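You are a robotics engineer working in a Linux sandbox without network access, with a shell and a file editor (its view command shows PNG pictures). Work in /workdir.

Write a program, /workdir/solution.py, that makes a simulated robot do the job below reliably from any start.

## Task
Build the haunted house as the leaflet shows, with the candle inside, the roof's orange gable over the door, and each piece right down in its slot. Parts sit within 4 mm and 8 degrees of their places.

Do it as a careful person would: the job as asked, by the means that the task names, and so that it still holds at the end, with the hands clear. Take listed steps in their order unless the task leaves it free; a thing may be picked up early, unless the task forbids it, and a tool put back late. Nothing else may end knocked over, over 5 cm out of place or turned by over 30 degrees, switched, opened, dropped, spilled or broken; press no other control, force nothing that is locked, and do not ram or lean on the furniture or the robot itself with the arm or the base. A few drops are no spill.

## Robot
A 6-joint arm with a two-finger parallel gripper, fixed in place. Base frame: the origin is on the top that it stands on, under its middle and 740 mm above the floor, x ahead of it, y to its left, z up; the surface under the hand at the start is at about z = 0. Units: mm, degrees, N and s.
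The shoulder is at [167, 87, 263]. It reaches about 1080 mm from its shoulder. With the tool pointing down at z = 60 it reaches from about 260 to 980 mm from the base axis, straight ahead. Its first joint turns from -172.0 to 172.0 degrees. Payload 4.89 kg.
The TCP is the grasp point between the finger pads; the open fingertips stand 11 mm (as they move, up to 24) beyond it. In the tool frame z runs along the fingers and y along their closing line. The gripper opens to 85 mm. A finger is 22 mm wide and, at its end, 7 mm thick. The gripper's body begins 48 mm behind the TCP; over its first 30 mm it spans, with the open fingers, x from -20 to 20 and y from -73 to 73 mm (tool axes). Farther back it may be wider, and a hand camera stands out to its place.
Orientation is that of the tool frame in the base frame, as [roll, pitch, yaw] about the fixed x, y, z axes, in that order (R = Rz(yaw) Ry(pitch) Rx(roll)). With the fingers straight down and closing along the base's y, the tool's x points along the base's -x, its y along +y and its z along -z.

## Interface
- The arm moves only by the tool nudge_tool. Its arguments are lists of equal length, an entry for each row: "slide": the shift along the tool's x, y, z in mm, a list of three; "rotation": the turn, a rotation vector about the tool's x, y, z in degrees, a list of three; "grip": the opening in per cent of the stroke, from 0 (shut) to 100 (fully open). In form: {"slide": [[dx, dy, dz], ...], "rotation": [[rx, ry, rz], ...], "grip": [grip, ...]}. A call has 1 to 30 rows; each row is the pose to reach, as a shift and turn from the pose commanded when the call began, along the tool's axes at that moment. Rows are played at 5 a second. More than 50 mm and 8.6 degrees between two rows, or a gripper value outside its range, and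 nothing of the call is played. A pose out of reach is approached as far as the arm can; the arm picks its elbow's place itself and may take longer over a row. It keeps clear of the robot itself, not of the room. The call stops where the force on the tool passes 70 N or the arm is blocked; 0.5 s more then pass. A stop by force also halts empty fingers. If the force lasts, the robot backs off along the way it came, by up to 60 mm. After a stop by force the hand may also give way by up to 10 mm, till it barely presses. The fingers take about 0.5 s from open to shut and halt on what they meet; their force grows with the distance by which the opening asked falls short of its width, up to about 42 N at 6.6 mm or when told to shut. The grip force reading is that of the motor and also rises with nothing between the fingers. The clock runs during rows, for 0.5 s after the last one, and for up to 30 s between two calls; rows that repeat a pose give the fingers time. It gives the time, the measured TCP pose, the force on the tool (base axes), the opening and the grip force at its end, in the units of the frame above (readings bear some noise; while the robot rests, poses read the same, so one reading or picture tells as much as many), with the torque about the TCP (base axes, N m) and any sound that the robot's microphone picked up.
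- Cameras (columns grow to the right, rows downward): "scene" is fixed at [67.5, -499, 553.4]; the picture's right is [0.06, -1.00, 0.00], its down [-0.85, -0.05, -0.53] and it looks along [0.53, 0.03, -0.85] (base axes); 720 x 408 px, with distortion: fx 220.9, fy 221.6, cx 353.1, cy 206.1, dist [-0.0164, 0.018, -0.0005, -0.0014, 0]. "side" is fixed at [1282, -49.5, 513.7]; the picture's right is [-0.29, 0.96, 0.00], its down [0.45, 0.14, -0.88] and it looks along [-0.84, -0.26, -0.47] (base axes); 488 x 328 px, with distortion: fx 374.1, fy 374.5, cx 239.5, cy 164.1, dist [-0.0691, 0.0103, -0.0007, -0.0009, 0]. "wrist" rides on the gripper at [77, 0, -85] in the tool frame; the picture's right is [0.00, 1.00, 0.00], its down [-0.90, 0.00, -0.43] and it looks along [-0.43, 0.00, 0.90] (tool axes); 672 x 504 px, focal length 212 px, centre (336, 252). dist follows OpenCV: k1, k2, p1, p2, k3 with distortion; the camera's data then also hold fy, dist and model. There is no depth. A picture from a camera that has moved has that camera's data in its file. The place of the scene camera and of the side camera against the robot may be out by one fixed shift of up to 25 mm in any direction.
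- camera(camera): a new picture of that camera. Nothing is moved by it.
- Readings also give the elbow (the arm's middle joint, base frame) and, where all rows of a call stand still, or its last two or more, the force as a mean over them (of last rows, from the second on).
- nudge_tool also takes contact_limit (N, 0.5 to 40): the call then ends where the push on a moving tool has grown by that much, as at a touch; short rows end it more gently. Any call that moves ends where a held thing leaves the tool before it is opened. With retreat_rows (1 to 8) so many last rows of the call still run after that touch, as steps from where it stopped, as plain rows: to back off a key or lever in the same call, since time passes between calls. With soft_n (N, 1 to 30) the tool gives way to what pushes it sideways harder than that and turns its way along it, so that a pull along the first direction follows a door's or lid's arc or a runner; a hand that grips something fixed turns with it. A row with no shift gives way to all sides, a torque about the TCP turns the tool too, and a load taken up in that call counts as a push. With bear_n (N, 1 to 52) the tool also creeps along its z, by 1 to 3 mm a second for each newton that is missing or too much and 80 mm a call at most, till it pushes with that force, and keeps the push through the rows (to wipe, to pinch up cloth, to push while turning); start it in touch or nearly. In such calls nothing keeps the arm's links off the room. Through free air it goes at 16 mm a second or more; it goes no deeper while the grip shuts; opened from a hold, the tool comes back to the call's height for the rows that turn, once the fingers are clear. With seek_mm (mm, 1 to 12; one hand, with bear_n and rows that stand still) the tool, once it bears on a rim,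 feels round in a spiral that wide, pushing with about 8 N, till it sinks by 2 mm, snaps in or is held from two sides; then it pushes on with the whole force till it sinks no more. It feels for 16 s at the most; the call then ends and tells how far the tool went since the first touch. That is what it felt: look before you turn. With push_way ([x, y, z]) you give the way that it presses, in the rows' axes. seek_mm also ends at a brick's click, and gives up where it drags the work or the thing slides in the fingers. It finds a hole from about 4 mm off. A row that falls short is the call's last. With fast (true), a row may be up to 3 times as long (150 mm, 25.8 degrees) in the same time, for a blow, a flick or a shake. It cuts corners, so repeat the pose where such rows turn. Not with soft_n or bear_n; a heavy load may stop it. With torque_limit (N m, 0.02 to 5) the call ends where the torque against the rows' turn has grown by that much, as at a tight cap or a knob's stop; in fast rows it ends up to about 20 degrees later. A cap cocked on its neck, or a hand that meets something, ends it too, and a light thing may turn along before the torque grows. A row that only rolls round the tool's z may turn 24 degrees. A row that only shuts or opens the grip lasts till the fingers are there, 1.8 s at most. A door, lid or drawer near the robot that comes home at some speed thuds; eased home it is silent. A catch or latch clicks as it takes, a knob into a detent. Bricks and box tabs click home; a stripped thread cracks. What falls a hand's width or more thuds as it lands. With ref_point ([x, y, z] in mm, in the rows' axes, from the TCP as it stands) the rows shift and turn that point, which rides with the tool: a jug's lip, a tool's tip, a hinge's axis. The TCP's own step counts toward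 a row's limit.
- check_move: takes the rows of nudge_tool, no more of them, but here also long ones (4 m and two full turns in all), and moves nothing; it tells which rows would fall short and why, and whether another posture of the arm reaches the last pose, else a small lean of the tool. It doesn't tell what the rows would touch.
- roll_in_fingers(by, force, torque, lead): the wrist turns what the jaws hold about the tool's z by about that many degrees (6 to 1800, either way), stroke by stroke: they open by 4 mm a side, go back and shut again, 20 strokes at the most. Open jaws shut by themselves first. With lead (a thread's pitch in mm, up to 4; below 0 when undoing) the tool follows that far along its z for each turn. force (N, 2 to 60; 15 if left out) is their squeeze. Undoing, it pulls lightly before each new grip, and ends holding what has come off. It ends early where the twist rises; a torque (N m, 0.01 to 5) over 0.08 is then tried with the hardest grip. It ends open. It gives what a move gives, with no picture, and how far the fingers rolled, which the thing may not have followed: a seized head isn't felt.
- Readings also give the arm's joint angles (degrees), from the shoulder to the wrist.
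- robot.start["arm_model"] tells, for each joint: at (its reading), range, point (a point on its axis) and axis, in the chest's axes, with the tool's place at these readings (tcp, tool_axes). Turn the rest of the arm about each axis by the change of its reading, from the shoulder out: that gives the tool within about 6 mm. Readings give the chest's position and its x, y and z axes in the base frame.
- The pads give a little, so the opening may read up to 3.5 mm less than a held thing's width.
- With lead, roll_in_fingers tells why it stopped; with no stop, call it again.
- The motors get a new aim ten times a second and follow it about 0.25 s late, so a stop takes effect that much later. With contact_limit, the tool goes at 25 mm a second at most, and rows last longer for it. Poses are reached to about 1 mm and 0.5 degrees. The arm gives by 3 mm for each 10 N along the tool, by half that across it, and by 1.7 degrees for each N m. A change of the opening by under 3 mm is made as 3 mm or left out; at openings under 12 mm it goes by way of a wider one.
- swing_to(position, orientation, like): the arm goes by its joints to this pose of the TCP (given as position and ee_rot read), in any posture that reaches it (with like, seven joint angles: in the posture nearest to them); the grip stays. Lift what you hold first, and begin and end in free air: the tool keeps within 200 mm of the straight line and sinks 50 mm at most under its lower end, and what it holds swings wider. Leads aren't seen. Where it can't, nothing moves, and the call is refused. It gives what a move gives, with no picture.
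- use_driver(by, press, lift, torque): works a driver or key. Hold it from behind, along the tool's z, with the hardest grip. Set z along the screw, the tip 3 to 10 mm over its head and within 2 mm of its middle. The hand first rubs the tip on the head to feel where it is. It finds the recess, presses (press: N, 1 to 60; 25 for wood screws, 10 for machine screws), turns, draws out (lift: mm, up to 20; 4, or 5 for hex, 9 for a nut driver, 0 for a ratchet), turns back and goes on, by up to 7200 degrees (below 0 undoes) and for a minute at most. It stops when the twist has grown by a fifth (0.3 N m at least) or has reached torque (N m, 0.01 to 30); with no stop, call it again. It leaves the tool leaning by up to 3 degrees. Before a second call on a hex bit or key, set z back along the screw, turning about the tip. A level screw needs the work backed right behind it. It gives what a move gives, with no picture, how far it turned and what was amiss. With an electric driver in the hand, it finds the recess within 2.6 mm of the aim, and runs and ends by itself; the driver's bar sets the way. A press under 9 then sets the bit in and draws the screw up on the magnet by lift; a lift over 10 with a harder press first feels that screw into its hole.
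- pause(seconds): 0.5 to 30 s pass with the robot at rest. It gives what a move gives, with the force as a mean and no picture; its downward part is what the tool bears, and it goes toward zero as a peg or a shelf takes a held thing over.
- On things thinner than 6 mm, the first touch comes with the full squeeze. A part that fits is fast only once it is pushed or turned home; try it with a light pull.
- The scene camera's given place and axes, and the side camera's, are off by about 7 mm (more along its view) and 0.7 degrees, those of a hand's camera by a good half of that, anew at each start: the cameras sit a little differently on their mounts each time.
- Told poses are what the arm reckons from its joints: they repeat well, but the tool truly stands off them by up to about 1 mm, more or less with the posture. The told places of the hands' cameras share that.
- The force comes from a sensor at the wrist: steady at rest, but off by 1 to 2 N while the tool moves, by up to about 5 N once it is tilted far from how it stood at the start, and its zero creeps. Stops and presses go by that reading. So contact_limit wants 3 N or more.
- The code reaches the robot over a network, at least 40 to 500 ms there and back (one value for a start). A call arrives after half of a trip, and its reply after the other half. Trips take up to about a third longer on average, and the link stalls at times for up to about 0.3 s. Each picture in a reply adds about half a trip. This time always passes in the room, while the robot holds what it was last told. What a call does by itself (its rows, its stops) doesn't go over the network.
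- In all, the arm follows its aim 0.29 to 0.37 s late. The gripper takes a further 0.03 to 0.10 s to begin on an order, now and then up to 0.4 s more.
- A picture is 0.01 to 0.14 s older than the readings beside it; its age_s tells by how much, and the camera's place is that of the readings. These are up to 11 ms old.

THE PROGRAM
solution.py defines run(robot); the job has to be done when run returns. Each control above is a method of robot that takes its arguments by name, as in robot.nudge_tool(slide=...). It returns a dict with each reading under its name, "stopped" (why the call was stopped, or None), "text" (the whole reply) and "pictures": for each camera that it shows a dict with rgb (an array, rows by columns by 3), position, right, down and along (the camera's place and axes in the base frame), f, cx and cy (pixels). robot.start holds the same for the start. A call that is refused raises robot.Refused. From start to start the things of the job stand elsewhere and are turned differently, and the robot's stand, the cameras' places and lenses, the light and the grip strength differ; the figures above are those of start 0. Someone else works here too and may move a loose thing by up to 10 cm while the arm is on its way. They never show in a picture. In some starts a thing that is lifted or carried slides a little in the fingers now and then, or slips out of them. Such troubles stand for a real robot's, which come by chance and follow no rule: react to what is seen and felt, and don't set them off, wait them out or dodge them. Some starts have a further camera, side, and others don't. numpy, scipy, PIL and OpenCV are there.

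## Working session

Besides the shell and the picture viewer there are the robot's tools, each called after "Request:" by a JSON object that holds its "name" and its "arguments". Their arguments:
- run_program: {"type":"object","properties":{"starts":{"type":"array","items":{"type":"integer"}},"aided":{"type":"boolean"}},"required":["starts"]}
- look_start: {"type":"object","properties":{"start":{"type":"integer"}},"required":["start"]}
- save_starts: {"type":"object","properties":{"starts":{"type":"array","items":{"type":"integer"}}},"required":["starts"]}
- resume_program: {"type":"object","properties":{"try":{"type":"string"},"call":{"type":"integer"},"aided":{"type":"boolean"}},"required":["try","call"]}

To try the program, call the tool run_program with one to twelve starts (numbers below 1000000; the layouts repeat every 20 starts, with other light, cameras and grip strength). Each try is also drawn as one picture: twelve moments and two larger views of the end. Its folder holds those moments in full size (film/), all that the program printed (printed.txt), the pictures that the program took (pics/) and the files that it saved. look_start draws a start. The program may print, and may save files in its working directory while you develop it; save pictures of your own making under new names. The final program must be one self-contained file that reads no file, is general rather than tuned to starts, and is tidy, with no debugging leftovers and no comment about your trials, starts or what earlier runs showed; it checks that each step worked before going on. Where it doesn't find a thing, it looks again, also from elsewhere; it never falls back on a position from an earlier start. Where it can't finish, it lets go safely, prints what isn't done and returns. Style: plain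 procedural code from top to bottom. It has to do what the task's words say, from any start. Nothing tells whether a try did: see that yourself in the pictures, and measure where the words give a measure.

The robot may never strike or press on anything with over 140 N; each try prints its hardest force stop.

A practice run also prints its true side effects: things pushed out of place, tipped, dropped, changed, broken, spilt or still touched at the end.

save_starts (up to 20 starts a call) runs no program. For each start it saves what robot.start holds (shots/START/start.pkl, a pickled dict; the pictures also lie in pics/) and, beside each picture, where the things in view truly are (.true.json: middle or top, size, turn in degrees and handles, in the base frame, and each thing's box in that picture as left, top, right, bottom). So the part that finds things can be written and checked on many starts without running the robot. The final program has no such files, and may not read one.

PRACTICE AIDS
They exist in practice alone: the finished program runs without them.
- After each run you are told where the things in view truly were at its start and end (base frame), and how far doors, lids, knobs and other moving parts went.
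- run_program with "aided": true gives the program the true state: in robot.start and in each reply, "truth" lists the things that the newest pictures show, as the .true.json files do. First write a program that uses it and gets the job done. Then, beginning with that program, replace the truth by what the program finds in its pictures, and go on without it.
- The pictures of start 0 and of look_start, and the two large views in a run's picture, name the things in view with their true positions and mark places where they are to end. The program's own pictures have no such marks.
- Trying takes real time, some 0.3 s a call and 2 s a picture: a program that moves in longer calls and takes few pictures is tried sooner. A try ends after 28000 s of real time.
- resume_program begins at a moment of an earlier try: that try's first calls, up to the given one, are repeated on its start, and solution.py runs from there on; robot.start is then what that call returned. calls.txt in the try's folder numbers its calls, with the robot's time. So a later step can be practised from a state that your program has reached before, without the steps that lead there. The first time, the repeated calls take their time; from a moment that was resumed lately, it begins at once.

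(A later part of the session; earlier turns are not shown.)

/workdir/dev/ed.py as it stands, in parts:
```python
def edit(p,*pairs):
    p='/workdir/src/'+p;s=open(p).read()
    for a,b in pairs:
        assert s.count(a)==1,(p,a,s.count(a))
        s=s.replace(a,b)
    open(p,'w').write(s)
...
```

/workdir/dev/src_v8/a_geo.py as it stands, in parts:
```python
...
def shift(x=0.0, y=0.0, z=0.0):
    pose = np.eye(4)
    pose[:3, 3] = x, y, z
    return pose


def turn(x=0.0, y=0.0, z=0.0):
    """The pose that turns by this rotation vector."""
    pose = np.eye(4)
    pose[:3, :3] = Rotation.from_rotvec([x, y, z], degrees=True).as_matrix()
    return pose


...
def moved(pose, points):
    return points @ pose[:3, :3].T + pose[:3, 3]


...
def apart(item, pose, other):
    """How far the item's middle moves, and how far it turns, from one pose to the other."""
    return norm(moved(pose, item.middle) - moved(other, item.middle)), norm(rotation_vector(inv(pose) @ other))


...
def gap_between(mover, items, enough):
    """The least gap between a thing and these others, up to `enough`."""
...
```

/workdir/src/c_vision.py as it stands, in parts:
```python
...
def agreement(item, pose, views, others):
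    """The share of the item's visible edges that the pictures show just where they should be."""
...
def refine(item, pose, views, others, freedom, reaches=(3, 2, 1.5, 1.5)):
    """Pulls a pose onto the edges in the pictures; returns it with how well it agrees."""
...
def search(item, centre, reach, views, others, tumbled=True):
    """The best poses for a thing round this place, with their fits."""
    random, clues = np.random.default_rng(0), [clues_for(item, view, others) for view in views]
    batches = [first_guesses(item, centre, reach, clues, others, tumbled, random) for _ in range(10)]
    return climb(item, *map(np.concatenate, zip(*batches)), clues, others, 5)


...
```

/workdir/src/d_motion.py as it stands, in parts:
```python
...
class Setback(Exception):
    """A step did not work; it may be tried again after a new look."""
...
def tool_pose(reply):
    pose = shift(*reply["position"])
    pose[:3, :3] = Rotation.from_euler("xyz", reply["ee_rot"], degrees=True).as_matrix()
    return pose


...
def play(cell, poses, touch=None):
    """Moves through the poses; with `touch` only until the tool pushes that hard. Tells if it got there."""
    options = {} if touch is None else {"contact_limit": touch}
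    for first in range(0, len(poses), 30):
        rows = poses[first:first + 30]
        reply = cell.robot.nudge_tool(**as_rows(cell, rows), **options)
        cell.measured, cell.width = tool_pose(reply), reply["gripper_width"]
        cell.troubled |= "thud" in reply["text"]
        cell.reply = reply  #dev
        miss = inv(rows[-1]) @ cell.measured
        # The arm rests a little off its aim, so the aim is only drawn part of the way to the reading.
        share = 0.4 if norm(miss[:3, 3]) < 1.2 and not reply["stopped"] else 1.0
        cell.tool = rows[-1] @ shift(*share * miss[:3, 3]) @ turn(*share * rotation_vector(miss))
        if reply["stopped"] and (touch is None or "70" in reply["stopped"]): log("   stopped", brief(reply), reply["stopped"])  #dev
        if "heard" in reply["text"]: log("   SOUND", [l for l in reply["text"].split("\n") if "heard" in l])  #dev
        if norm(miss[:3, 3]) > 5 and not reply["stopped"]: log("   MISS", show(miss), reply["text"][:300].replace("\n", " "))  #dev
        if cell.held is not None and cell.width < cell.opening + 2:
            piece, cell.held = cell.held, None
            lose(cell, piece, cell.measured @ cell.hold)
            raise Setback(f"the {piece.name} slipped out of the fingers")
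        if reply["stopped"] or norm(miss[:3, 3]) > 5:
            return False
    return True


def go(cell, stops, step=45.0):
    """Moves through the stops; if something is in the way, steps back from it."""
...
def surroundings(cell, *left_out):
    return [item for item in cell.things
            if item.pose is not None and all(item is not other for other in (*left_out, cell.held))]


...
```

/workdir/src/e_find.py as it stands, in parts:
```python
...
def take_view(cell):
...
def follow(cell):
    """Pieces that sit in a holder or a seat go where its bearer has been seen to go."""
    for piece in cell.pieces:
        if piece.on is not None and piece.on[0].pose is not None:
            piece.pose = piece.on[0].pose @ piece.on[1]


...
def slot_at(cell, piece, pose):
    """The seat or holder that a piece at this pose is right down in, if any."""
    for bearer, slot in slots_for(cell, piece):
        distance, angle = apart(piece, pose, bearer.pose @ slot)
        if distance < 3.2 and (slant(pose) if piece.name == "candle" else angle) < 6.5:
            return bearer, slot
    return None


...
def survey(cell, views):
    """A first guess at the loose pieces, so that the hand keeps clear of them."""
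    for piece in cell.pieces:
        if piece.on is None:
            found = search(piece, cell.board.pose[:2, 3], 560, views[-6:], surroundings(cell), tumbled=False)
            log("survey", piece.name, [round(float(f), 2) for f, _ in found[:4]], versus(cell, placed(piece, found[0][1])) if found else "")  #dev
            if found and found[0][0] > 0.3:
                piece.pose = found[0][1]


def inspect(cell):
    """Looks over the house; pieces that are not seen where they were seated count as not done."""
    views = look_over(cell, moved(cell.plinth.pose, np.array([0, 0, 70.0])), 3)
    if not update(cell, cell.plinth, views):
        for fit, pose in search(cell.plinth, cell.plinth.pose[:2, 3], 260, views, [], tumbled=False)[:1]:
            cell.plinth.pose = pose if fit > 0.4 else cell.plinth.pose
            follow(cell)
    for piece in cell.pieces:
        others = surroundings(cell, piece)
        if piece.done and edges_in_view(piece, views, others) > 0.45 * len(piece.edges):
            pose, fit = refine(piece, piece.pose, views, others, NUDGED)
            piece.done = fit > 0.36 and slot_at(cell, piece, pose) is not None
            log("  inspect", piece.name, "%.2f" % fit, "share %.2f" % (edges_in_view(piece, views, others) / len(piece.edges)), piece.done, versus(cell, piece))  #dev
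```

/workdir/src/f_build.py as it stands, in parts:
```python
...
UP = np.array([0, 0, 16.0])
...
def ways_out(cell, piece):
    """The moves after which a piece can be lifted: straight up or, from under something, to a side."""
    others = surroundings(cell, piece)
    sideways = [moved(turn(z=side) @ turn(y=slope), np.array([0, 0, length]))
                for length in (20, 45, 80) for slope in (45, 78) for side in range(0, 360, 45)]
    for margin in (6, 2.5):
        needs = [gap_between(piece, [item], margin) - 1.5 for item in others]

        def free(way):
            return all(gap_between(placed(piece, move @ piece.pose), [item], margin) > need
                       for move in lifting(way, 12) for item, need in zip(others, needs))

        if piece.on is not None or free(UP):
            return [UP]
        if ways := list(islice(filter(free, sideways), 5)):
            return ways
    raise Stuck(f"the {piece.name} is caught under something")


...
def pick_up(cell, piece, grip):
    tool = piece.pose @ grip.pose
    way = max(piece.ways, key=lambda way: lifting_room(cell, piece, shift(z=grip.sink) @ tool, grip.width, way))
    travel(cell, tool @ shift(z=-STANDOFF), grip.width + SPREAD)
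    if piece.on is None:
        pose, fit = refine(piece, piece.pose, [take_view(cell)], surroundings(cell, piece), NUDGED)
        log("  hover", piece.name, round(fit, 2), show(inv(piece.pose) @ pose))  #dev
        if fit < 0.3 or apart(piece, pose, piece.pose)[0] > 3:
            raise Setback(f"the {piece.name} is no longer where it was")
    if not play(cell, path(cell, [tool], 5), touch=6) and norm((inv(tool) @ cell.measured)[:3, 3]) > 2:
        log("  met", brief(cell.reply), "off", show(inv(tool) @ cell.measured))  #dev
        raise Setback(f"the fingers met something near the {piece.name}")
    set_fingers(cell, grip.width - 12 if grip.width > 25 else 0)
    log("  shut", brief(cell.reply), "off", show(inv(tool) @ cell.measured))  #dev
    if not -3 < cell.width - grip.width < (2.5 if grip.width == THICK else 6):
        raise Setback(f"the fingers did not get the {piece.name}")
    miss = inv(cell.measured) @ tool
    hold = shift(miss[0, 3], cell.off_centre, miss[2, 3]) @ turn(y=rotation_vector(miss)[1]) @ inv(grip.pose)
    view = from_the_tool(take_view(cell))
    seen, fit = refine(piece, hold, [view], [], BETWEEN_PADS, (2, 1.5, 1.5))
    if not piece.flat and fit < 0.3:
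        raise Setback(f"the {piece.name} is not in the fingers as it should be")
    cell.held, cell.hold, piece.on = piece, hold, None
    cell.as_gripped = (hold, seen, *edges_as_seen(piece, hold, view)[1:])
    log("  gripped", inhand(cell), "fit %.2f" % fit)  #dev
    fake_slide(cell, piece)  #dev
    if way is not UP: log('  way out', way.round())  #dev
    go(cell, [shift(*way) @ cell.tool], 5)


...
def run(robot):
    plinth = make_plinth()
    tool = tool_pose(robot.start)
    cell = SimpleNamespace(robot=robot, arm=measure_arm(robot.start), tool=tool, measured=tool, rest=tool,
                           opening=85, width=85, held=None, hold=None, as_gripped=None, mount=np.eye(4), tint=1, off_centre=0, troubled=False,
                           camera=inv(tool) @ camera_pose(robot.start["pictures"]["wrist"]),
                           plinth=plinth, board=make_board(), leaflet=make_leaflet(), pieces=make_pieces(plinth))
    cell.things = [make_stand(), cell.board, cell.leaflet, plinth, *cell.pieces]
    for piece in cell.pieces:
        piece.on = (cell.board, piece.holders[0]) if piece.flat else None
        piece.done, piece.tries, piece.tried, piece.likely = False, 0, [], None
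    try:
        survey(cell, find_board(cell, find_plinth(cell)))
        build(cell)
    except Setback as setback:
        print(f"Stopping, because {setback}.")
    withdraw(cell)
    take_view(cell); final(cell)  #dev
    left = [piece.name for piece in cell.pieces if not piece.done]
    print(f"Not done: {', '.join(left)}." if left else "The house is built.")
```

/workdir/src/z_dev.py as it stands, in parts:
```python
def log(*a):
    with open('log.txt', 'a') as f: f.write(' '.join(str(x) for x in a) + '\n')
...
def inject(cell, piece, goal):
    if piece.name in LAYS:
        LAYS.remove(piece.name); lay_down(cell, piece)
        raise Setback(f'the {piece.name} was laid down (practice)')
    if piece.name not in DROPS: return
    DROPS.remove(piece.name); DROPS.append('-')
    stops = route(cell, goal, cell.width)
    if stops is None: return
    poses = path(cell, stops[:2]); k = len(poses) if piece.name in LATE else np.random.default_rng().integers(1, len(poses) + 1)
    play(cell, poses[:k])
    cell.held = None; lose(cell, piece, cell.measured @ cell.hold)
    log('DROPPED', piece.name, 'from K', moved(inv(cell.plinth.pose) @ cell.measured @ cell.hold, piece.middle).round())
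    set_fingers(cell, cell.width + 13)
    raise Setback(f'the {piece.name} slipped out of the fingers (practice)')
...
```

```bash
cd /workdir; grep -n "" runs/034_start205/log.txt | grep -v "short:\|inspect.*True" | sed -n '/RIGHT WALL/,$p' | cut -c1-220 | head -60
```

```text
48:RIGHT WALL
49:  confirm right wall fit 0.83 paint 0.67 board (0.1 -0.5 0.1 | -0.3 -0.1 -0.2) err [-0.4 -0.2  0.1] yaw -0.3 tilt 0/0
50:  plan right wall tested 4 2 [(48, 0, 0, 'seat', 'w5', 'lean 0 0', 'room 8.0 8.0')]
51:  shut F=[-0.4, 1.0, 0.4] w=4.8 g=39 off (-0.0 -0.1 -0.7 | 0.0 0.0 -0.0)
52:  gripped ok d=[-0.4  0.3  0. ] tilt 0/0 w=4.8 fit 0.86
53:DROPPED right wall from K [-51.  31. 233.]
54:SETBACK the right wall slipped out of the fingers (practice)
55:  search right wall 35 [ 541. -335.    0.] [0.73, 0.71, 0.71, 0.71]
56:   update plinth 0.85 (0.3 -0.3 0.0 | 0.0 0.0 -0.0) err [-0.6  0.1  0. ] yaw -0.1 tilt 0/0
57:  confirm right wall fit 0.83 paint 0.43 loose (-0.1 0.5 0.6 | -0.0 0.2 -0.2) err [-0.3  0.1  0.2] yaw -179.9 tilt 8/9
58:   update plinth 0.83 (-0.0 0.3 0.0 | 0.0 0.0 0.0) err [-0.6 -0.1  0. ] yaw -0.1 tilt 0/0
60:  inspect window wall 0.53 share 1.20 False err [-0.6  3.8 -0. ] yaw -0.1 tilt 0/4
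61:WINDOW WALL
62:   update plinth 0.85 (-0.2 0.0 -0.0 | 0.0 0.0 0.0) err [-0.4 -0.2  0. ] yaw -0.0 tilt 0/0
63:  confirm window wall fit 0.65 paint 0.75 loose (-0.4 0.5 0.7 | -2.9 0.4 -0.6) err [-0.5  0.2  0.6] yaw -0.7 tilt 3/4
64:  plan window wall tested 9 2 [(22, 265, 0, 'seat', 'w76', 'lean 3 0', 'room 6.6 6.6')]
65:  hover window wall 0.76 (-0.1 0.3 0.0 | -0.0 -0.0 -0.0)
66:  shut F=[0.3, -0.6, 1.4] w=75.1 g=42 off (-0.4 0.2 -0.4 | 0.0 0.0 0.1)
67:  gripped ok d=[-0.2 -0.8  0.6] tilt 3/4 w=75.1 fit 0.46
68:  way out [-10. -10.  14.]
69:  over seat SLID d=[-18.1  -0.3  -3.7] tilt 0/36 w=75.1
70:  slide (0.5 0.0 1.7 | -0.0 -0.3 -0.0) 284 0.11 0.09
71:  measured SLID d=[-18.1  -0.3  -3.7] tilt 0/36 w=75.1
72:   update plinth 0.08 (-1.1 4.9 0.0 | 0.0 0.0 1.7) err [  0.7  69.9 -97. ] yaw 0.6 tilt 0/40
73:SETBACK the plinth is not where it was
74:  over seat SLID d=[-18.4   0.5  -3.8] tilt 0/37 w=75.1
75:  slide (1.1 0.0 1.1 | 0.0 -0.9 0.0) 284 0.14 0.11
76:  measured SLID d=[-18.4   0.5  -3.8] tilt 0/37 w=75.1
77:   update board 0.29 (0.3 0.8 0.0 | 0.0 0.0 0.3) no truth
78:  gap 35.3 (0.5 -0.2 -35.3 | -0.1 0.1 0.1) F=[0.0, 0.6, 1.0] w=75.1 g=41 STOP
79:  gap -5.5 (-1.7 0.1 5.5 | -0.5 -0.5 -0.0) F=[1.2, -3.4, 6.3] w=75.1 g=42
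80:   update plinth 0.01 (2.1 3.3 0.0 | 0.0 0.0 0.2) err [-178.5  136.5  -18. ] yaw 1.2 tilt 0/13
81:  inspect door wall 0.02 share 1.07 False err [-177.4  119.8  -13. ] yaw 1.0 tilt 0/17
82:DOOR WALL
83:   update plinth 0.02 (12.1 -5.8 -0.0 | 0.0 0.0 -3.8) err [-188.5  145.6  -18. ] yaw -2.9 tilt 0/13
84:  confirm door wall fit 0.23 paint 0.60 loose (-172.8 121.6 44.0 | 24.0 -43.9 170.2) err [-20.1  27.9  21.1] yaw -177.7 tilt 33/17
85:  search door wall 54 [ 530. -291.    0.] [0.7, 0.59, 0.52, 0.51]
86:  confirm door wall fit 0.72 paint 0.63 loose (0.0 1.4 0.2 | 0.5 0.1 -0.1) err [ 0.1 -0.1 -0.8] yaw -179.9 tilt 16/17
87:  plan door wall tested 4 2 [(20, 265, 0, 'seat', 'w76', 'lean 16 0', 'room 6.6 6.6')]
88:  hover door wall 0.66 (-0.2 -0.6 -0.2 | -0.0 -0.0 -0.0)
89:  shut F=[1.4, -1.5, 2.5] w=75.1 g=41 off (0.2 0.2 -0.6 | -0.1 0.2 -0.0)
90:  gripped ok d=[ 1.1 -0.3 -0.5] tilt 16/16 w=75.1 fit 0.58
91:  over seat ok d=[ 0.5  0.3 -0.6] tilt 0/1 w=75.1
92:  slide (0.5 0.0 -0.4 | 0.0 -1.4 -0.0) 335 0.76 0.52
93:  measured ok d=[ 1.   0.3 -0.2] tilt 1/1 w=75.1
94:   update plinth 0.04 (3.6 6.7 0.0 | 0.0 0.0 -0.6) err [-180.   133.1  -18. ] yaw 0.3 tilt 0/13
95:SETBACK the plinth is not where it was
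100:  gap -3.4 (2.8 0.1 2.0 | -0.1 -0.0 -0.1) F=[3.0, -1.4, -0.8] w=75.1 g=42 STOP
101:   update plinth 0.01 (23.5 -14.4 0.0 | 0.0 0.0 -0.1) err [-199.9  154.2  -18. ] yaw 0.9 tilt 0/13
102:  inspect candle 0.08 share 0.60 False err [-176.4  133.8  -23. ] yaw -20.0 tilt 0/13
103:CANDLE
104:   update plinth 0.01 (-2.1 -0.5 -0.0 | 0.0 0.0 1.4) err [-174.2  140.4  -18. ] yaw 2.4 tilt 0/13
105:  confirm candle fit 0.31 paint 0.45 loose (-131.3 95.9 79.9 | -16.4 -76.1 160.3) err [-40.5  57.7  47. ] yaw 153.7 tilt 52/13
106:  search candle 67 [ 530. -329.    0.] [0.23, 0.19, 0.22, 0.18]
107:  search candle 70 [ 490. -424.    0.] [0.32, 0.24, 0.24, 0.2]
108:  confirm candle fit 0.32 paint 0.27 loose (0.6 -19.9 -16.4 | 130.9 -27.8 20.4) err [ 34.4   5.7 -30.1] yaw -78.4 tilt 127/13
109:  search candle 75 [ 490. -194.    0.] [0.26, 0.24, 0.22, 0.23]
110:  search candle 78 [ 780. -365.    0.] [0.27, 0.27, 0.24, 0.26]
111:  search candle 81 [ 290. -164.    0.] [0.27, 0.28, 0.28, 0.21]
112:  search candle 84 [ 780. -165.    0.] [0.23, 0.22, 0.21, 0.21]
```

View /workdir/runs/034_start205/film.png

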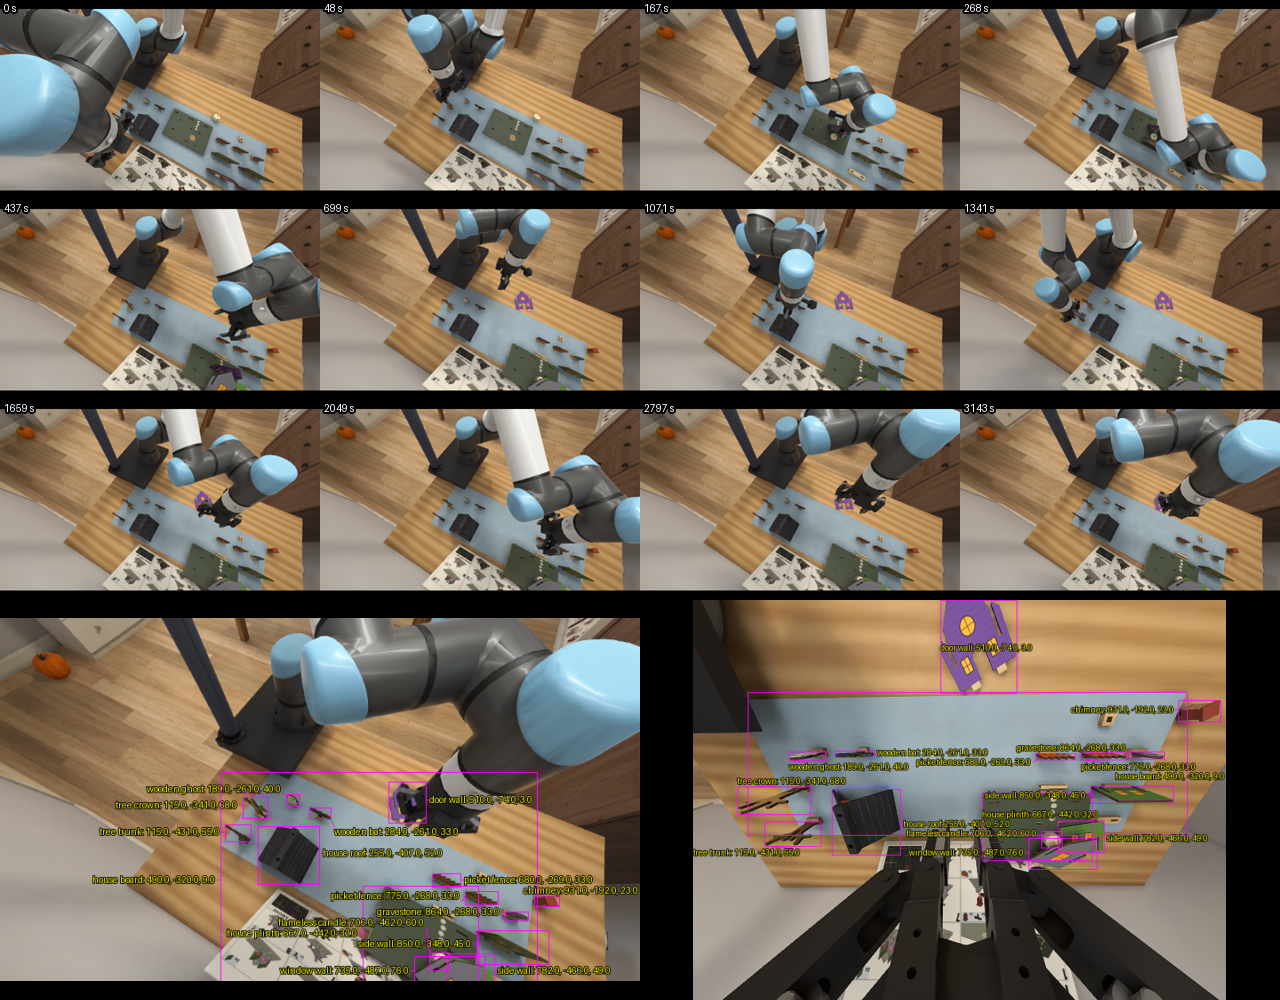

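```bash
cd /workdir; export OMP_NUM_THREADS=1 OPENBLAS_NUM_THREADS=1; cp -r src dev/src_v9; python - <<'E'
exec(open('dev/ed.py').read())
edit('e_find.py',
('''        distance, angle = apart(piece, pose, bearer.pose @ slot)
        if distance < 3.2 and (slant''','''        distance, angle = apart(piece, pose, bearer.pose @ slot)
        if piece.flat:
            distance = min(distance, norm((pose - bearer.pose @ slot)[:3, 3]) + 0.7)
        if distance < 3.2 and (slant'''),
('''    """The seat or holder that a piece at this pose is right down in, if any."""''',
 '''    """The seat or holder that a piece at this pose is right down in, if any; a flat one may lean a little."""'''),
('''        for fit, pose in search(cell.plinth, cell.plinth.pose[:2, 3], 260, views, [], tumbled=False)[:1]:
            cell.plinth.pose = pose if fit > 0.4 else cell.plinth.pose
            follow(cell)
''','''        found = search(cell.plinth, cell.plinth.pose[:2, 3], 260, views, [], tumbled=False)
        if found and found[0][0] > 0.4:
            cell.plinth.pose = found[0][1]
            follow(cell)
        elif agreement(cell.plinth, cell.plinth.pose, views, surroundings(cell, cell.plinth)) < 0.2:
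            raise Setback("the plinth is no longer seen on the board")
'''))
edit('f_build.py',
('''    sideways = [moved(turn(z=side) @ turn(y=slope), np.array([0, 0, length]))
                for length in (20, 45, 80) for slope in (45, 78) for side in range(0, 360, 45)]
''','''    slotted = piece.on is not None or gap_between(piece, [cell.board, cell.plinth], 5) < -4
    sideways = [moved(turn(z=side) @ turn(y=slope), np.array([0, 0, length]))
                for length in (20, 45, 80) for slope in (45, 78) for side in range(0, 360, 45)]
'''),
("        if piece.on is not None or free(UP):","        if slotted or free(UP):"),
('''    if piece.on is None:
        pose, fit = refine(piece, piece.pose, [take_view(cell)]''','''    unloaded = cell.push
    if piece.on is None:
        pose, fit = refine(piece, piece.pose, [take_view(cell)]'''),
('''    go(cell, [shift(*way) @ cell.tool], 5)
''','''    tool = cell.tool
    go(cell, [shift(*way) @ tool], 5)
    log("  load %s %.1f" % (piece.name, unloaded - cell.push))  #dev
    if unloaded - cell.push > 2.5:
        go(cell, [tool], 5)
        cell.held = None
        raise Setback(f"something hangs on the {piece.name}")
'''),
("opening=85, width=85,","opening=85, width=85, push=0,"))
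edit('d_motion.py',('cell.measured, cell.width = tool_pose(reply), reply["gripper_width"]','cell.measured, cell.width, cell.push = tool_pose(reply), reply["gripper_width"], reply["wrist_force"][2]'))
E
python build.py dev "DROPS=['left wall','right wall','window wall','right fence','gravestone']" "LATE=[]"; for r in 222 223 226 232 234; do grep -A7 "DROPPED roof" runs/034_start$r/log.txt | grep "search\|confirm\|plan" | cut -c1-150; done
```

```text
1734 lines
  search roof 70 [536.  71.   0.] [0.74, 0.74, 0.3, 0.28]
  confirm roof fit 0.82 paint 0.66 plinth (0.5 0.0 -0.2 | 0.1 -0.1 -0.1) err [ 1.1 -0.5  0.2] yaw -0.2 tilt 0/0
  search roof 56 [ 479. -328.    0.] [0.82, 0.82, 0.38, 0.32]
  confirm roof fit 0.83 paint 0.74 plinth (0.4 -0.0 0.4 | 0.0 -0.3 -0.1) err [-0.3  0.1  0.7] yaw -0.1 tilt 0/0
  search roof 60 [ 531. -278.    0.] [0.74, 0.71, 0.64, 0.37]
  confirm roof fit 0.77 paint 0.79 plinth (-0.1 0.0 0.2 | -0.0 0.1 -0.1) err [ 0.5 -0.7  0. ] yaw -0.3 tilt 0/0
  search roof 68 [503.  36.   0.] [0.75, 0.75, 0.7, 0.32]
  confirm roof fit 0.84 paint 0.68 plinth (0.2 0.6 0.2 | 0.1 -0.2 -0.0) err [-0.2 -0.5  0.3] yaw -0.4 tilt 0/0
  search roof 82 [ 529. -281.    0.] [0.74, 0.7, 0.68, 0.36]
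  confirm roof fit 0.72 paint 0.74 plinth (-0.0 -0.0 0.3 | -0.2 0.0 -0.0) err [-0.3 -1.4  0.8] yaw -0.2 tilt 0/0
  confirm roof fit 0.74 paint 0.76 plinth (-0.5 -2.7 0.5 | -0.2 -0.1 -0.1) err [-0.2 -1.4  0.6] yaw -0.2 tilt 0/0
```

```bash
cd /workdir; sed -i 's/np.random.default_rng().integers(1, len(poses) + 1)/min(len(poses), np.random.default_rng().integers(3, 8))/' src/z_dev.py; python build.py dev "DROPS=['left wall','right wall','window wall','right fence','gravestone']" "LATE=[]"
```

```text
1734 lines
```

Request:
{"name": "run_program", "arguments": {"starts": [240,241,242,245,249,252], "aided": true}}

```text
start 240: the program ran to its end; ended at 2678 s after 1654 calls; force stops 0; side effects: none; picture: runs/035_start240/film.png
truly, at the start (base frame, mm): house plinth middle [490.0, -254.0, 15.0], turned 180.0 degrees; door wall middle [705.0, -389.0, 80.0], turned 180.0 degrees; window wall middle [850.0, -389.0, 80.0], turned -180.0 degrees; side wall middle [705.0, -304.0, 45.0], turned 180.0 degrees; side wall middle [850.0, -304.0, 45.0], turned 180.0 degrees; flameless candle middle [533.0, -99.0, 29.0], turned 120.0 degrees; house roof middle [255.0, -359.0, 52.0], turned 180.0 degrees; chimney middle [736.0, -146.0, 29.0], turned 3.0 degrees; wooden bat middle [285.0, -214.0, 33.0], turned 180.0 degrees; tree trunk middle [115.0, -384.0, 55.0], turned 180.0 degrees; tree crown middle [115.0, -294.0, 68.0], turned -180.0 degrees; picket fence middle [680.0, -224.0, 33.0], turned 180.0 degrees; picket fence middle [775.0, -224.0, 33.0], turned 180.0 degrees; gravestone middle [865.0, -224.0, 33.0], turned 180.0 degrees; wooden ghost middle [190.0, -214.0, 40.0], turned 180.0 degrees; haunted house leaflet middle [490.0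, -544.0, 133.0], turned -180.0 degrees
truly, at the end (base frame, mm): house plinth middle [479.0, -263.0, 15.0], turned 179.0 degrees; door wall middle [519.0, -250.0, 86.0], turned 179.0 degrees; window wall middle [518.0, -326.0, 86.0], turned -1.0 degrees; side wall middle [475.0, -287.0, 63.0], turned -90.0 degrees; side wall middle [561.0, -289.0, 63.0], turned -91.0 degrees; flameless candle middle [518.0, -288.0, 38.0], turned 114.0 degrees; house roof middle [519.0, -288.0, 130.0], turned 179.0 degrees; chimney middle [518.0, -324.0, 189.0], turned 0.0 degrees; wooden bat middle [519.0, -248.0, 191.0], turned 0.0 degrees; tree trunk middle [399.0, -296.0, 61.0], turned 179.0 degrees; tree crown middle [399.0, -296.0, 86.0], turned -91.0 degrees; picket fence middle [472.0, -194.0, 39.0], turned 180.0 degrees; picket fence middle [568.0, -196.0, 39.0], turned -1.0 degrees; gravestone middle [379.0, -195.0, 39.0], turned 0.0 degrees; wooden ghost middle [419.0, -228.0, 46.0], turned 180.0 degrees; house board middle [479.0, -283.0, 9.0], turned 179.0 degrees
Setback: the window wall slipped out of the fingers (practice).
Setback: the fingers did not get the window wall.
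Setback: the fingers did not get the window wall.
Setback: the right wall slipped out of the fingers.
Setback: the plinth is not where it was.
Setback: the right wall slipped out of the fingers.
Setback: the gravestone slipped out of the fingers (practice).
Setback: no grip reaches the gravestone.
Setback: no grip reaches the gravestone.
Setback: the right fence slipped out of the fingers (practice).
Setback: the left wall slipped out of the fingers (practice).
Setback: the fingers did not get the gravestone.
Setback: the fingers did not get the gravestone.
Setback: the fingers did not get the gravestone.
The house is built.

start 241: the program ran to its end; ended at 1872 s after 1022 calls; force stops 0; side effects: none; picture: runs/035_start241/film.png
truly, at the start (base frame, mm): house plinth middle [490.0, -254.0, 15.0], turned -180.0 degrees; door wall middle [705.0, -389.0, 80.0], turned 180.0 degrees; window wall middle [850.0, -389.0, 80.0], turned -180.0 degrees; side wall middle [705.0, -304.0, 45.0], turned 180.0 degrees; side wall middle [850.0, -304.0, 45.0], turned 180.0 degrees; flameless candle middle [563.0, -127.0, 32.0], turned 112.0 degrees; house roof middle [255.0, -359.0, 52.0], turned 180.0 degrees; chimney middle [746.0, -176.0, 29.0], turned -136.0 degrees; wooden bat middle [285.0, -214.0, 33.0], turned 180.0 degrees; tree trunk middle [115.0, -384.0, 55.0], turned 180.0 degrees; tree crown middle [115.0, -294.0, 68.0], turned -180.0 degrees; picket fence middle [680.0, -224.0, 33.0], turned 180.0 degrees; picket fence middle [775.0, -224.0, 33.0], turned 180.0 degrees; gravestone middle [865.0, -224.0, 33.0], turned 180.0 degrees; wooden ghost middle [190.0, -214.0, 40.0], turned 180.0 degrees; house board middle [490.0,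 -274.0, 9.0], turned 180.0 degrees
truly, at the end (base frame, mm): house plinth middle [490.0, -254.0, 15.0], turned -180.0 degrees; door wall middle [530.0, -242.0, 86.0], turned -180.0 degrees; window wall middle [530.0, -318.0, 86.0], turned 0.0 degrees; side wall middle [487.0, -280.0, 63.0], turned 90.0 degrees; side wall middle [572.0, -280.0, 63.0], turned 90.0 degrees; flameless candle middle [530.0, -280.0, 38.0], turned 124.0 degrees; house roof middle [530.0, -279.0, 130.0], turned 180.0 degrees; chimney middle [529.0, -316.0, 189.0], turned 180.0 degrees; wooden bat middle [530.0, -240.0, 191.0], turned -180.0 degrees; tree trunk middle [411.0, -290.0, 61.0], turned -180.0 degrees; tree crown middle [411.0, -290.0, 86.0], turned 90.0 degrees; picket fence middle [481.0, -186.0, 39.0], turned 1.0 degrees; picket fence middle [577.0, -187.0, 39.0], turned -180.0 degrees; gravestone middle [389.0, -188.0, 39.0], turned 180.0 degrees; wooden ghost middle [465.0, -219.0, 44.0], turned 179.0 degrees; house board middle [490.0, -274.0, 9.0], turned -180.0 degrees
Setback: the window wall slipped out of the fingers (practice).
Setback: the right wall slipped out of the fingers.
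Setback: the left wall slipped out of the fingers (practice).
Setback: the roof slipped out of the fingers.
Setback: the gravestone slipped out of the fingers (practice).
Setback: no grip reaches the ghost.
Setback: no grip reaches the ghost.
Setback: the right fence slipped out of the fingers (practice).
Setback: the arm was stopped on its way.
Setback: no grip reaches the ghost.
Setback: no grip reaches the ghost.
Not done: ghost.

start 242: the program ran to its end; ended at 1112 s after 1171 calls; force stops 0; side effects: none; picture: runs/035_start242/film.png
truly, at the start (base frame, mm): house plinth middle [491.0, 61.0, 15.0], turned -135.0 degrees; door wall middle [738.0, 117.0, 80.0], turned -135.0 degrees; window wall middle [841.0, 220.0, 80.0], turned -135.0 degrees; side wall middle [678.0, 177.0, 45.0], turned -135.0 degrees; side wall middle [781.0, 280.0, 45.0], turned -135.0 degrees; flameless candle middle [536.0, 298.0, 32.0], turned -101.0 degrees; house roof middle [399.0, -180.0, 52.0], turned -135.0 degrees; chimney middle [748.0, 466.0, 11.0], turned -36.0 degrees; wooden bat middle [317.0, -56.0, 33.0], turned -135.0 degrees; tree trunk middle [317.0, -296.0, 55.0], turned -135.0 degrees; tree crown middle [254.0, -233.0, 68.0], turned -135.0 degrees; picket fence middle [604.0, 216.0, 33.0], turned -135.0 degrees; picket fence middle [671.0, 283.0, 33.0], turned -135.0 degrees; gravestone middle [735.0, 347.0, 33.0], turned -135.0 degrees; wooden ghost middle [250.0, -123.0, 40.0], turned -135.0 degrees; house board middle [505.0, 47.0, 9.0], turned -135.0 degrees
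truly, at the end (base frame, mm): house plinth middle [491.0, 61.0, 15.0], turned -135.0 degrees; door wall middle [510.0, 98.0, 86.0], turned -135.0 degrees; window wall middle [564.0, 45.0, 86.0], turned -135.0 degrees; side wall middle [678.0, 177.0, 45.0], turned -135.0 degrees; side wall middle [781.0, 280.0, 45.0], turned -135.0 degrees; flameless candle middle [537.0, 72.0, 38.0], turned -94.0 degrees; house roof middle [399.0, -180.0, 52.0], turned -135.0 degrees; chimney middle [748.0, 466.0, 11.0], turned -36.0 degrees; wooden bat middle [317.0, -56.0, 33.0], turned -135.0 degrees; tree trunk middle [317.0, -296.0, 55.0], turned -135.0 degrees; tree crown middle [254.0, -233.0, 68.0], turned -135.0 degrees; picket fence middle [604.0, 216.0, 33.0], turned -135.0 degrees; picket fence middle [671.0, 283.0, 33.0], turned -135.0 degrees; gravestone middle [735.0, 347.0, 33.0], turned -135.0 degrees; wooden ghost middle [250.0, -123.0, 40.0], turned -135.0 degrees; haunted house leaflet middle [696.0, -144.0, 133.0], turned -135.0 degrees
Setback: the window wall slipped out of the fingers (practice).
Setback: the window wall was not found.
Setback: there is no place to look from.
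Setback: there is no place to look from.
Setback: there is no place to look from.
Setback: there is no place to look from.
Setback: there is no place to look from.
Setback: there is no place to look from.
Setback: there is no place to look from.
Setback: there is no place to look from.
Setback: there is no place to look from.
Setback: there is no place to look from.
Setback: there is no place to look from.
Setback: there is no place to look from.
Setback: there is no place to look from.
Setback: there is no place to look from.
Setback: there is no place to look from.
Setback: there is no place to look from.
Setback: there is no place to look from.
Setback: there is no place to look from.
Setback: there is no place to look from.
Setback: there is no place to look from.
Setback: there is no place to look from.
Setback: there is no place to look from.
Setback: there is no place to look from.
Setback: there is no place to look from.
Not done: window wall, right wall, left wall, roof, bat, chimney, trunk, crown, gravestone, ghost, right fence, left fence.

start 245: the program ran to its end; ended at 2188 s after 1357 calls; force stops 0; side effects: none; picture: runs/035_start245/film.png
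truly, at the start (base frame, mm): house plinth middle [490.0, -304.0, 15.0], turned 180.0 degrees; door wall middle [705.0, -439.0, 80.0], turned 180.0 degrees; window wall middle [850.0, -439.0, 80.0], turned -180.0 degrees; side wall middle [705.0, -354.0, 45.0], turned 180.0 degrees; side wall middle [850.0, -354.0, 45.0], turned 180.0 degrees; flameless candle middle [614.0, -155.0, 30.0], turned 155.0 degrees; house roof middle [255.0, -409.0, 52.0], turned 180.0 degrees; chimney middle [931.0, -192.0, 23.0], turned -61.0 degrees; wooden bat middle [285.0, -264.0, 33.0], turned 180.0 degrees; tree trunk middle [115.0, -434.0, 55.0], turned 180.0 degrees; tree crown middle [115.0, -344.0, 68.0], turned -180.0 degrees; picket fence middle [680.0, -274.0, 33.0], turned 180.0 degrees; picket fence middle [775.0, -274.0, 33.0], turned 180.0 degrees; gravestone middle [865.0, -274.0, 33.0], turned 180.0 degrees; wooden ghost middle [190.0, -264.0, 40.0], turned 180.0 degrees
truly, at the end (base frame, mm): house plinth middle [490.0, -304.0, 15.0], turned -180.0 degrees; door wall middle [530.0, -291.0, 86.0], turned 180.0 degrees; window wall middle [530.0, -367.0, 86.0], turned 0.0 degrees; side wall middle [487.0, -329.0, 63.0], turned -90.0 degrees; side wall middle [573.0, -329.0, 63.0], turned 90.0 degrees; flameless candle middle [530.0, -329.0, 38.0], turned 165.0 degrees; house roof middle [530.0, -329.0, 130.0], turned 180.0 degrees; chimney middle [530.0, -365.0, 189.0], turned 180.0 degrees; wooden bat middle [530.0, -289.0, 191.0], turned 180.0 degrees; tree trunk middle [412.0, -339.0, 61.0], turned -180.0 degrees; tree crown middle [411.0, -339.0, 86.0], turned 90.0 degrees; picket fence middle [482.0, -236.0, 39.0], turned 0.0 degrees; picket fence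 middle [578.0, -236.0, 39.0], turned 180.0 degrees; gravestone middle [390.0, -238.0, 39.0], turned 0.0 degrees; wooden ghost middle [430.0, -270.0, 46.0], turned -180.0 degrees; house board middle [490.0, -324.0, 9.0], turned 180.0 degrees
Setback: the window wall slipped out of the fingers (practice).
Setback: the fingers met something near the window wall.
Setback: the fingers met something near the window wall.
Setback: the right wall slipped out of the fingers (practice).
Setback: the left wall slipped out of the fingers (practice).
Setback: the left wall slipped out of the fingers.
Setback: the roof slipped out of the fingers.
Setback: the fingers did not get the chimney.
Setback: the gravestone slipped out of the fingers (practice).
Setback: the gravestone slipped out of the fingers.
Setback: the right fence slipped out of the fingers (practice).
The house is built.

start 249: the program ran to its end; ended at 932 s after 807 calls; force stops 0; side effects: none; picture: runs/035_start249/film.png
truly, at the start (base frame, mm): house plinth middle [440.0, -304.0, 15.0], turned 180.0 degrees; door wall middle [655.0, -439.0, 80.0], turned 180.0 degrees; window wall middle [800.0, -439.0, 80.0], turned -180.0 degrees; side wall middle [655.0, -354.0, 45.0], turned 180.0 degrees; side wall middle [800.0, -354.0, 45.0], turned 180.0 degrees; flameless candle middle [596.0, -151.0, 29.0], turned 29.0 degrees; house roof middle [205.0, -409.0, 52.0], turned 180.0 degrees; chimney middle [760.0, -181.0, 29.0], turned -19.0 degrees; wooden bat middle [235.0, -264.0, 33.0], turned 180.0 degrees; tree trunk middle [65.0, -434.0, 55.0], turned 180.0 degrees; tree crown middle [65.0, -344.0, 68.0], turned -180.0 degrees; picket fence middle [630.0, -274.0, 33.0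], turned 180.0 degrees; picket fence middle [725.0, -274.0, 33.0], turned 180.0 degrees; gravestone middle [815.0, -274.0, 33.0], turned 180.0 degrees; wooden ghost middle [140.0, -264.0, 40.0], turned 180.0 degrees; house board middle [440.0, -324.0, 9.0], turned 180.0 degrees
truly, at the end (base frame, mm): house plinth middle [440.0, -304.0, 15.0], turned 180.0 degrees; door wall middle [480.0, -291.0, 86.0], turned 180.0 degrees; window wall middle [480.0, -367.0, 86.0], turned 180.0 degrees; side wall middle [437.0, -328.0, 63.0], turned 90.0 degrees; side wall middle [645.0, -384.0, 21.0], turned 82.0 degrees; flameless candle middle [480.0, -329.0, 38.0], turned 48.0 degrees; house roof middle [205.0, -409.0, 52.0], turned -180.0 degrees; chimney middle [760.0, -181.0, 29.0], turned -19.0 degrees; wooden bat middle [235.0, -264.0, 33.0], turned -180.0 degrees; tree trunk middle [65.0, -434.0, 55.0], turned -180.0 degrees; tree crown middle [65.0, -344.0, 68.0], turned -180.0 degrees; picket fence middle [630.0, -274.0, 33.0], turned -180.0 degrees; picket fence middle [725.0, -274.0, 33.0], turned -180.0 degrees; gravestone middle [815.0, -274.0, 33.0], turned -180.0 degrees; wooden ghost middle [140.0, -264.0, 40.0], turned -180.0 degrees; haunted house leaflet middle [440.0, -596.0, 133.0], turned 180.0 degrees
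Setback: the window wall slipped out of the fingers (practice).
Setback: the right wall slipped out of the fingers.
Setback: the left wall slipped out of the fingers (practice).
Setback: the arm was stopped on its way.
Setback: there is no place to look from.
Setback: there is no place to look from.
Setback: there is no place to look from.
Setback: there is no place to look from.
Setback: there is no place to look from.
Setback: there is no place to look from.
Setback: there is no place to look from.
Setback: there is no place to look from.
Setback: there is no place to look from.
Setback: there is no place to look from.
Setback: there is no place to look from.
Setback: there is no place to look from.
Setback: there is no place to look from.
Setback: there is no place to look from.
Setback: there is no place to look from.
Setback: there is no place to look from.
Setback: there is no place to look from.
Setback: there is no place to look from.
Setback: there is no place to look from.
Setback: there is no place to look from.
Setback: there is no place to look from.
Setback: there is no place to look from.
Setback: there is no place to look from.
Not done: left wall, roof, bat, chimney, trunk, crown, gravestone, ghost, right fence, left fence.

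start 252: the program ran to its end; ended at 1023 s after 1192 calls; force stops 0; side effects: none; picture: runs/035_start252/film.png
truly, at the start (base frame, mm): house plinth middle [455.0, 25.0, 15.0], turned -135.0 degrees; door wall middle [703.0, 82.0, 80.0], turned -135.0 degrees; window wall middle [805.0, 185.0, 80.0], turned -135.0 degrees; side wall middle [643.0, 142.0, 45.0], turned -135.0 degrees; side wall middle [745.0, 245.0, 45.0], turned -135.0 degrees; flameless candle middle [439.0, 223.0, 30.0], turned 178.0 degrees; house roof middle [343.0, -224.0, 52.0], turned -45.0 degrees; chimney middle [632.0, 313.0, 29.0], turned 107.0 degrees; wooden bat middle [282.0, -91.0, 33.0], turned -135.0 degrees; tree trunk middle [282.0, -332.0, 55.0], turned -135.0 degrees; tree crown middle [218.0, -268.0, 68.0], turned -135.0 degrees; picket fence middle [569.0, 181.0, 33.0], turned -135.0 degrees; picket fence middle [636.0, 248.0, 33.0], turned -135.0 degrees; gravestone middle [699.0, 312.0, 33.0], turned -135.0 degrees; wooden ghost middle [215.0, -158.0, 40.0], turned -135.0 degrees; house board middle [470.0, 11.0, 9.0], turned -135.0 degrees
truly, at the end (base frame, mm): house plinth middle [455.0, 25.0, 15.0], turned -135.0 degrees; door wall middle [474.0, 63.0, 86.0], turned -135.0 degrees; window wall middle [528.0, 9.0, 86.0], turned 45.0 degrees; side wall middle [643.0, 142.0, 45.0], turned -135.0 degrees; side wall middle [745.0, 245.0, 45.0], turned -135.0 degrees; flameless candle middle [501.0, 37.0, 38.0], turned -148.0 degrees; house roof middle [343.0, -224.0, 52.0], turned -45.0 degrees; chimney middle [632.0, 313.0, 29.0], turned 107.0 degrees; wooden bat middle [282.0, -91.0, 33.0], turned -135.0 degrees; tree trunk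 middle [282.0, -332.0, 55.0], turned -135.0 degrees; tree crown middle [219.0, -268.0, 68.0], turned -135.0 degrees; picket fence middle [569.0, 181.0, 33.0], turned -135.0 degrees; picket fence middle [636.0, 248.0, 33.0], turned -135.0 degrees; gravestone middle [699.0, 312.0, 33.0], turned -135.0 degrees; wooden ghost middle [215.0, -158.0, 40.0], turned -135.0 degrees; haunted house leaflet middle [660.0, -179.0, 133.0], turned -135.0 degrees
Setback: the window wall slipped out of the fingers (practice).
Setback: the window wall slipped out of the fingers.
Setback: the window wall was not found.
Setback: there is no place to look from.
Setback: there is no place to look from.
Setback: there is no place to look from.
Setback: there is no place to look from.
Setback: there is no place to look from.
Setback: there is no place to look from.
Setback: there is no place to look from.
Setback: there is no place to look from.
Setback: there is no place to look from.
Setback: there is no place to look from.
Setback: there is no place to look from.
Setback: there is no place to look from.
Setback: there is no place to look from.
Setback: there is no place to look from.
Setback: there is no place to look from.
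Setback: there is no place to look from.
Setback: there is no place to look from.
Setback: there is no place to look from.
Setback: there is no place to look from.
Setback: there is no place to look from.
Setback: there is no place to look from.
Setback: there is no place to look from.
Setback: there is no place to look from.
Not done: window wall, right wall, left wall, roof, bat, chimney, trunk, crown, gravestone, ghost, right fence, left fence.
```

```bash
cd /workdir; ls; ls runs | tail -12; wc -l src/*.py; cat dev/sum.sh
```

```text
build.py
dev
pics
runs
shots
show_true.py
solution.py
src
start0
034_start205
034_start222
034_start223
034_start226
034_start232
034_start234
035_start240
035_start241
035_start242
035_start245
035_start249
035_start252
  217 src/a_geo.py
  202 src/b_kit.py
  352 src/c_vision.py
  214 src/d_motion.py
  275 src/e_find.py
  422 src/f_build.py
   49 src/z_dev.py
 1731 total
#!/bin/bash
grep -v "short:\|update\|  shut\|gripped ok\|inspect.*True\|FINAL\|  slide\|measured ok\|over seat ok\|^[A-Z ]*$\|gable" /workdir/runs/$1*/log.txt | sed 's/ ([-0-9. |]*) F=.*//; s/ ([-0-9. |]*) err/ err/; s/  */ /g' | cut -c1-${2:-150} | awk '/^ gap/{printf "%s ",$2; next} {print}'
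```

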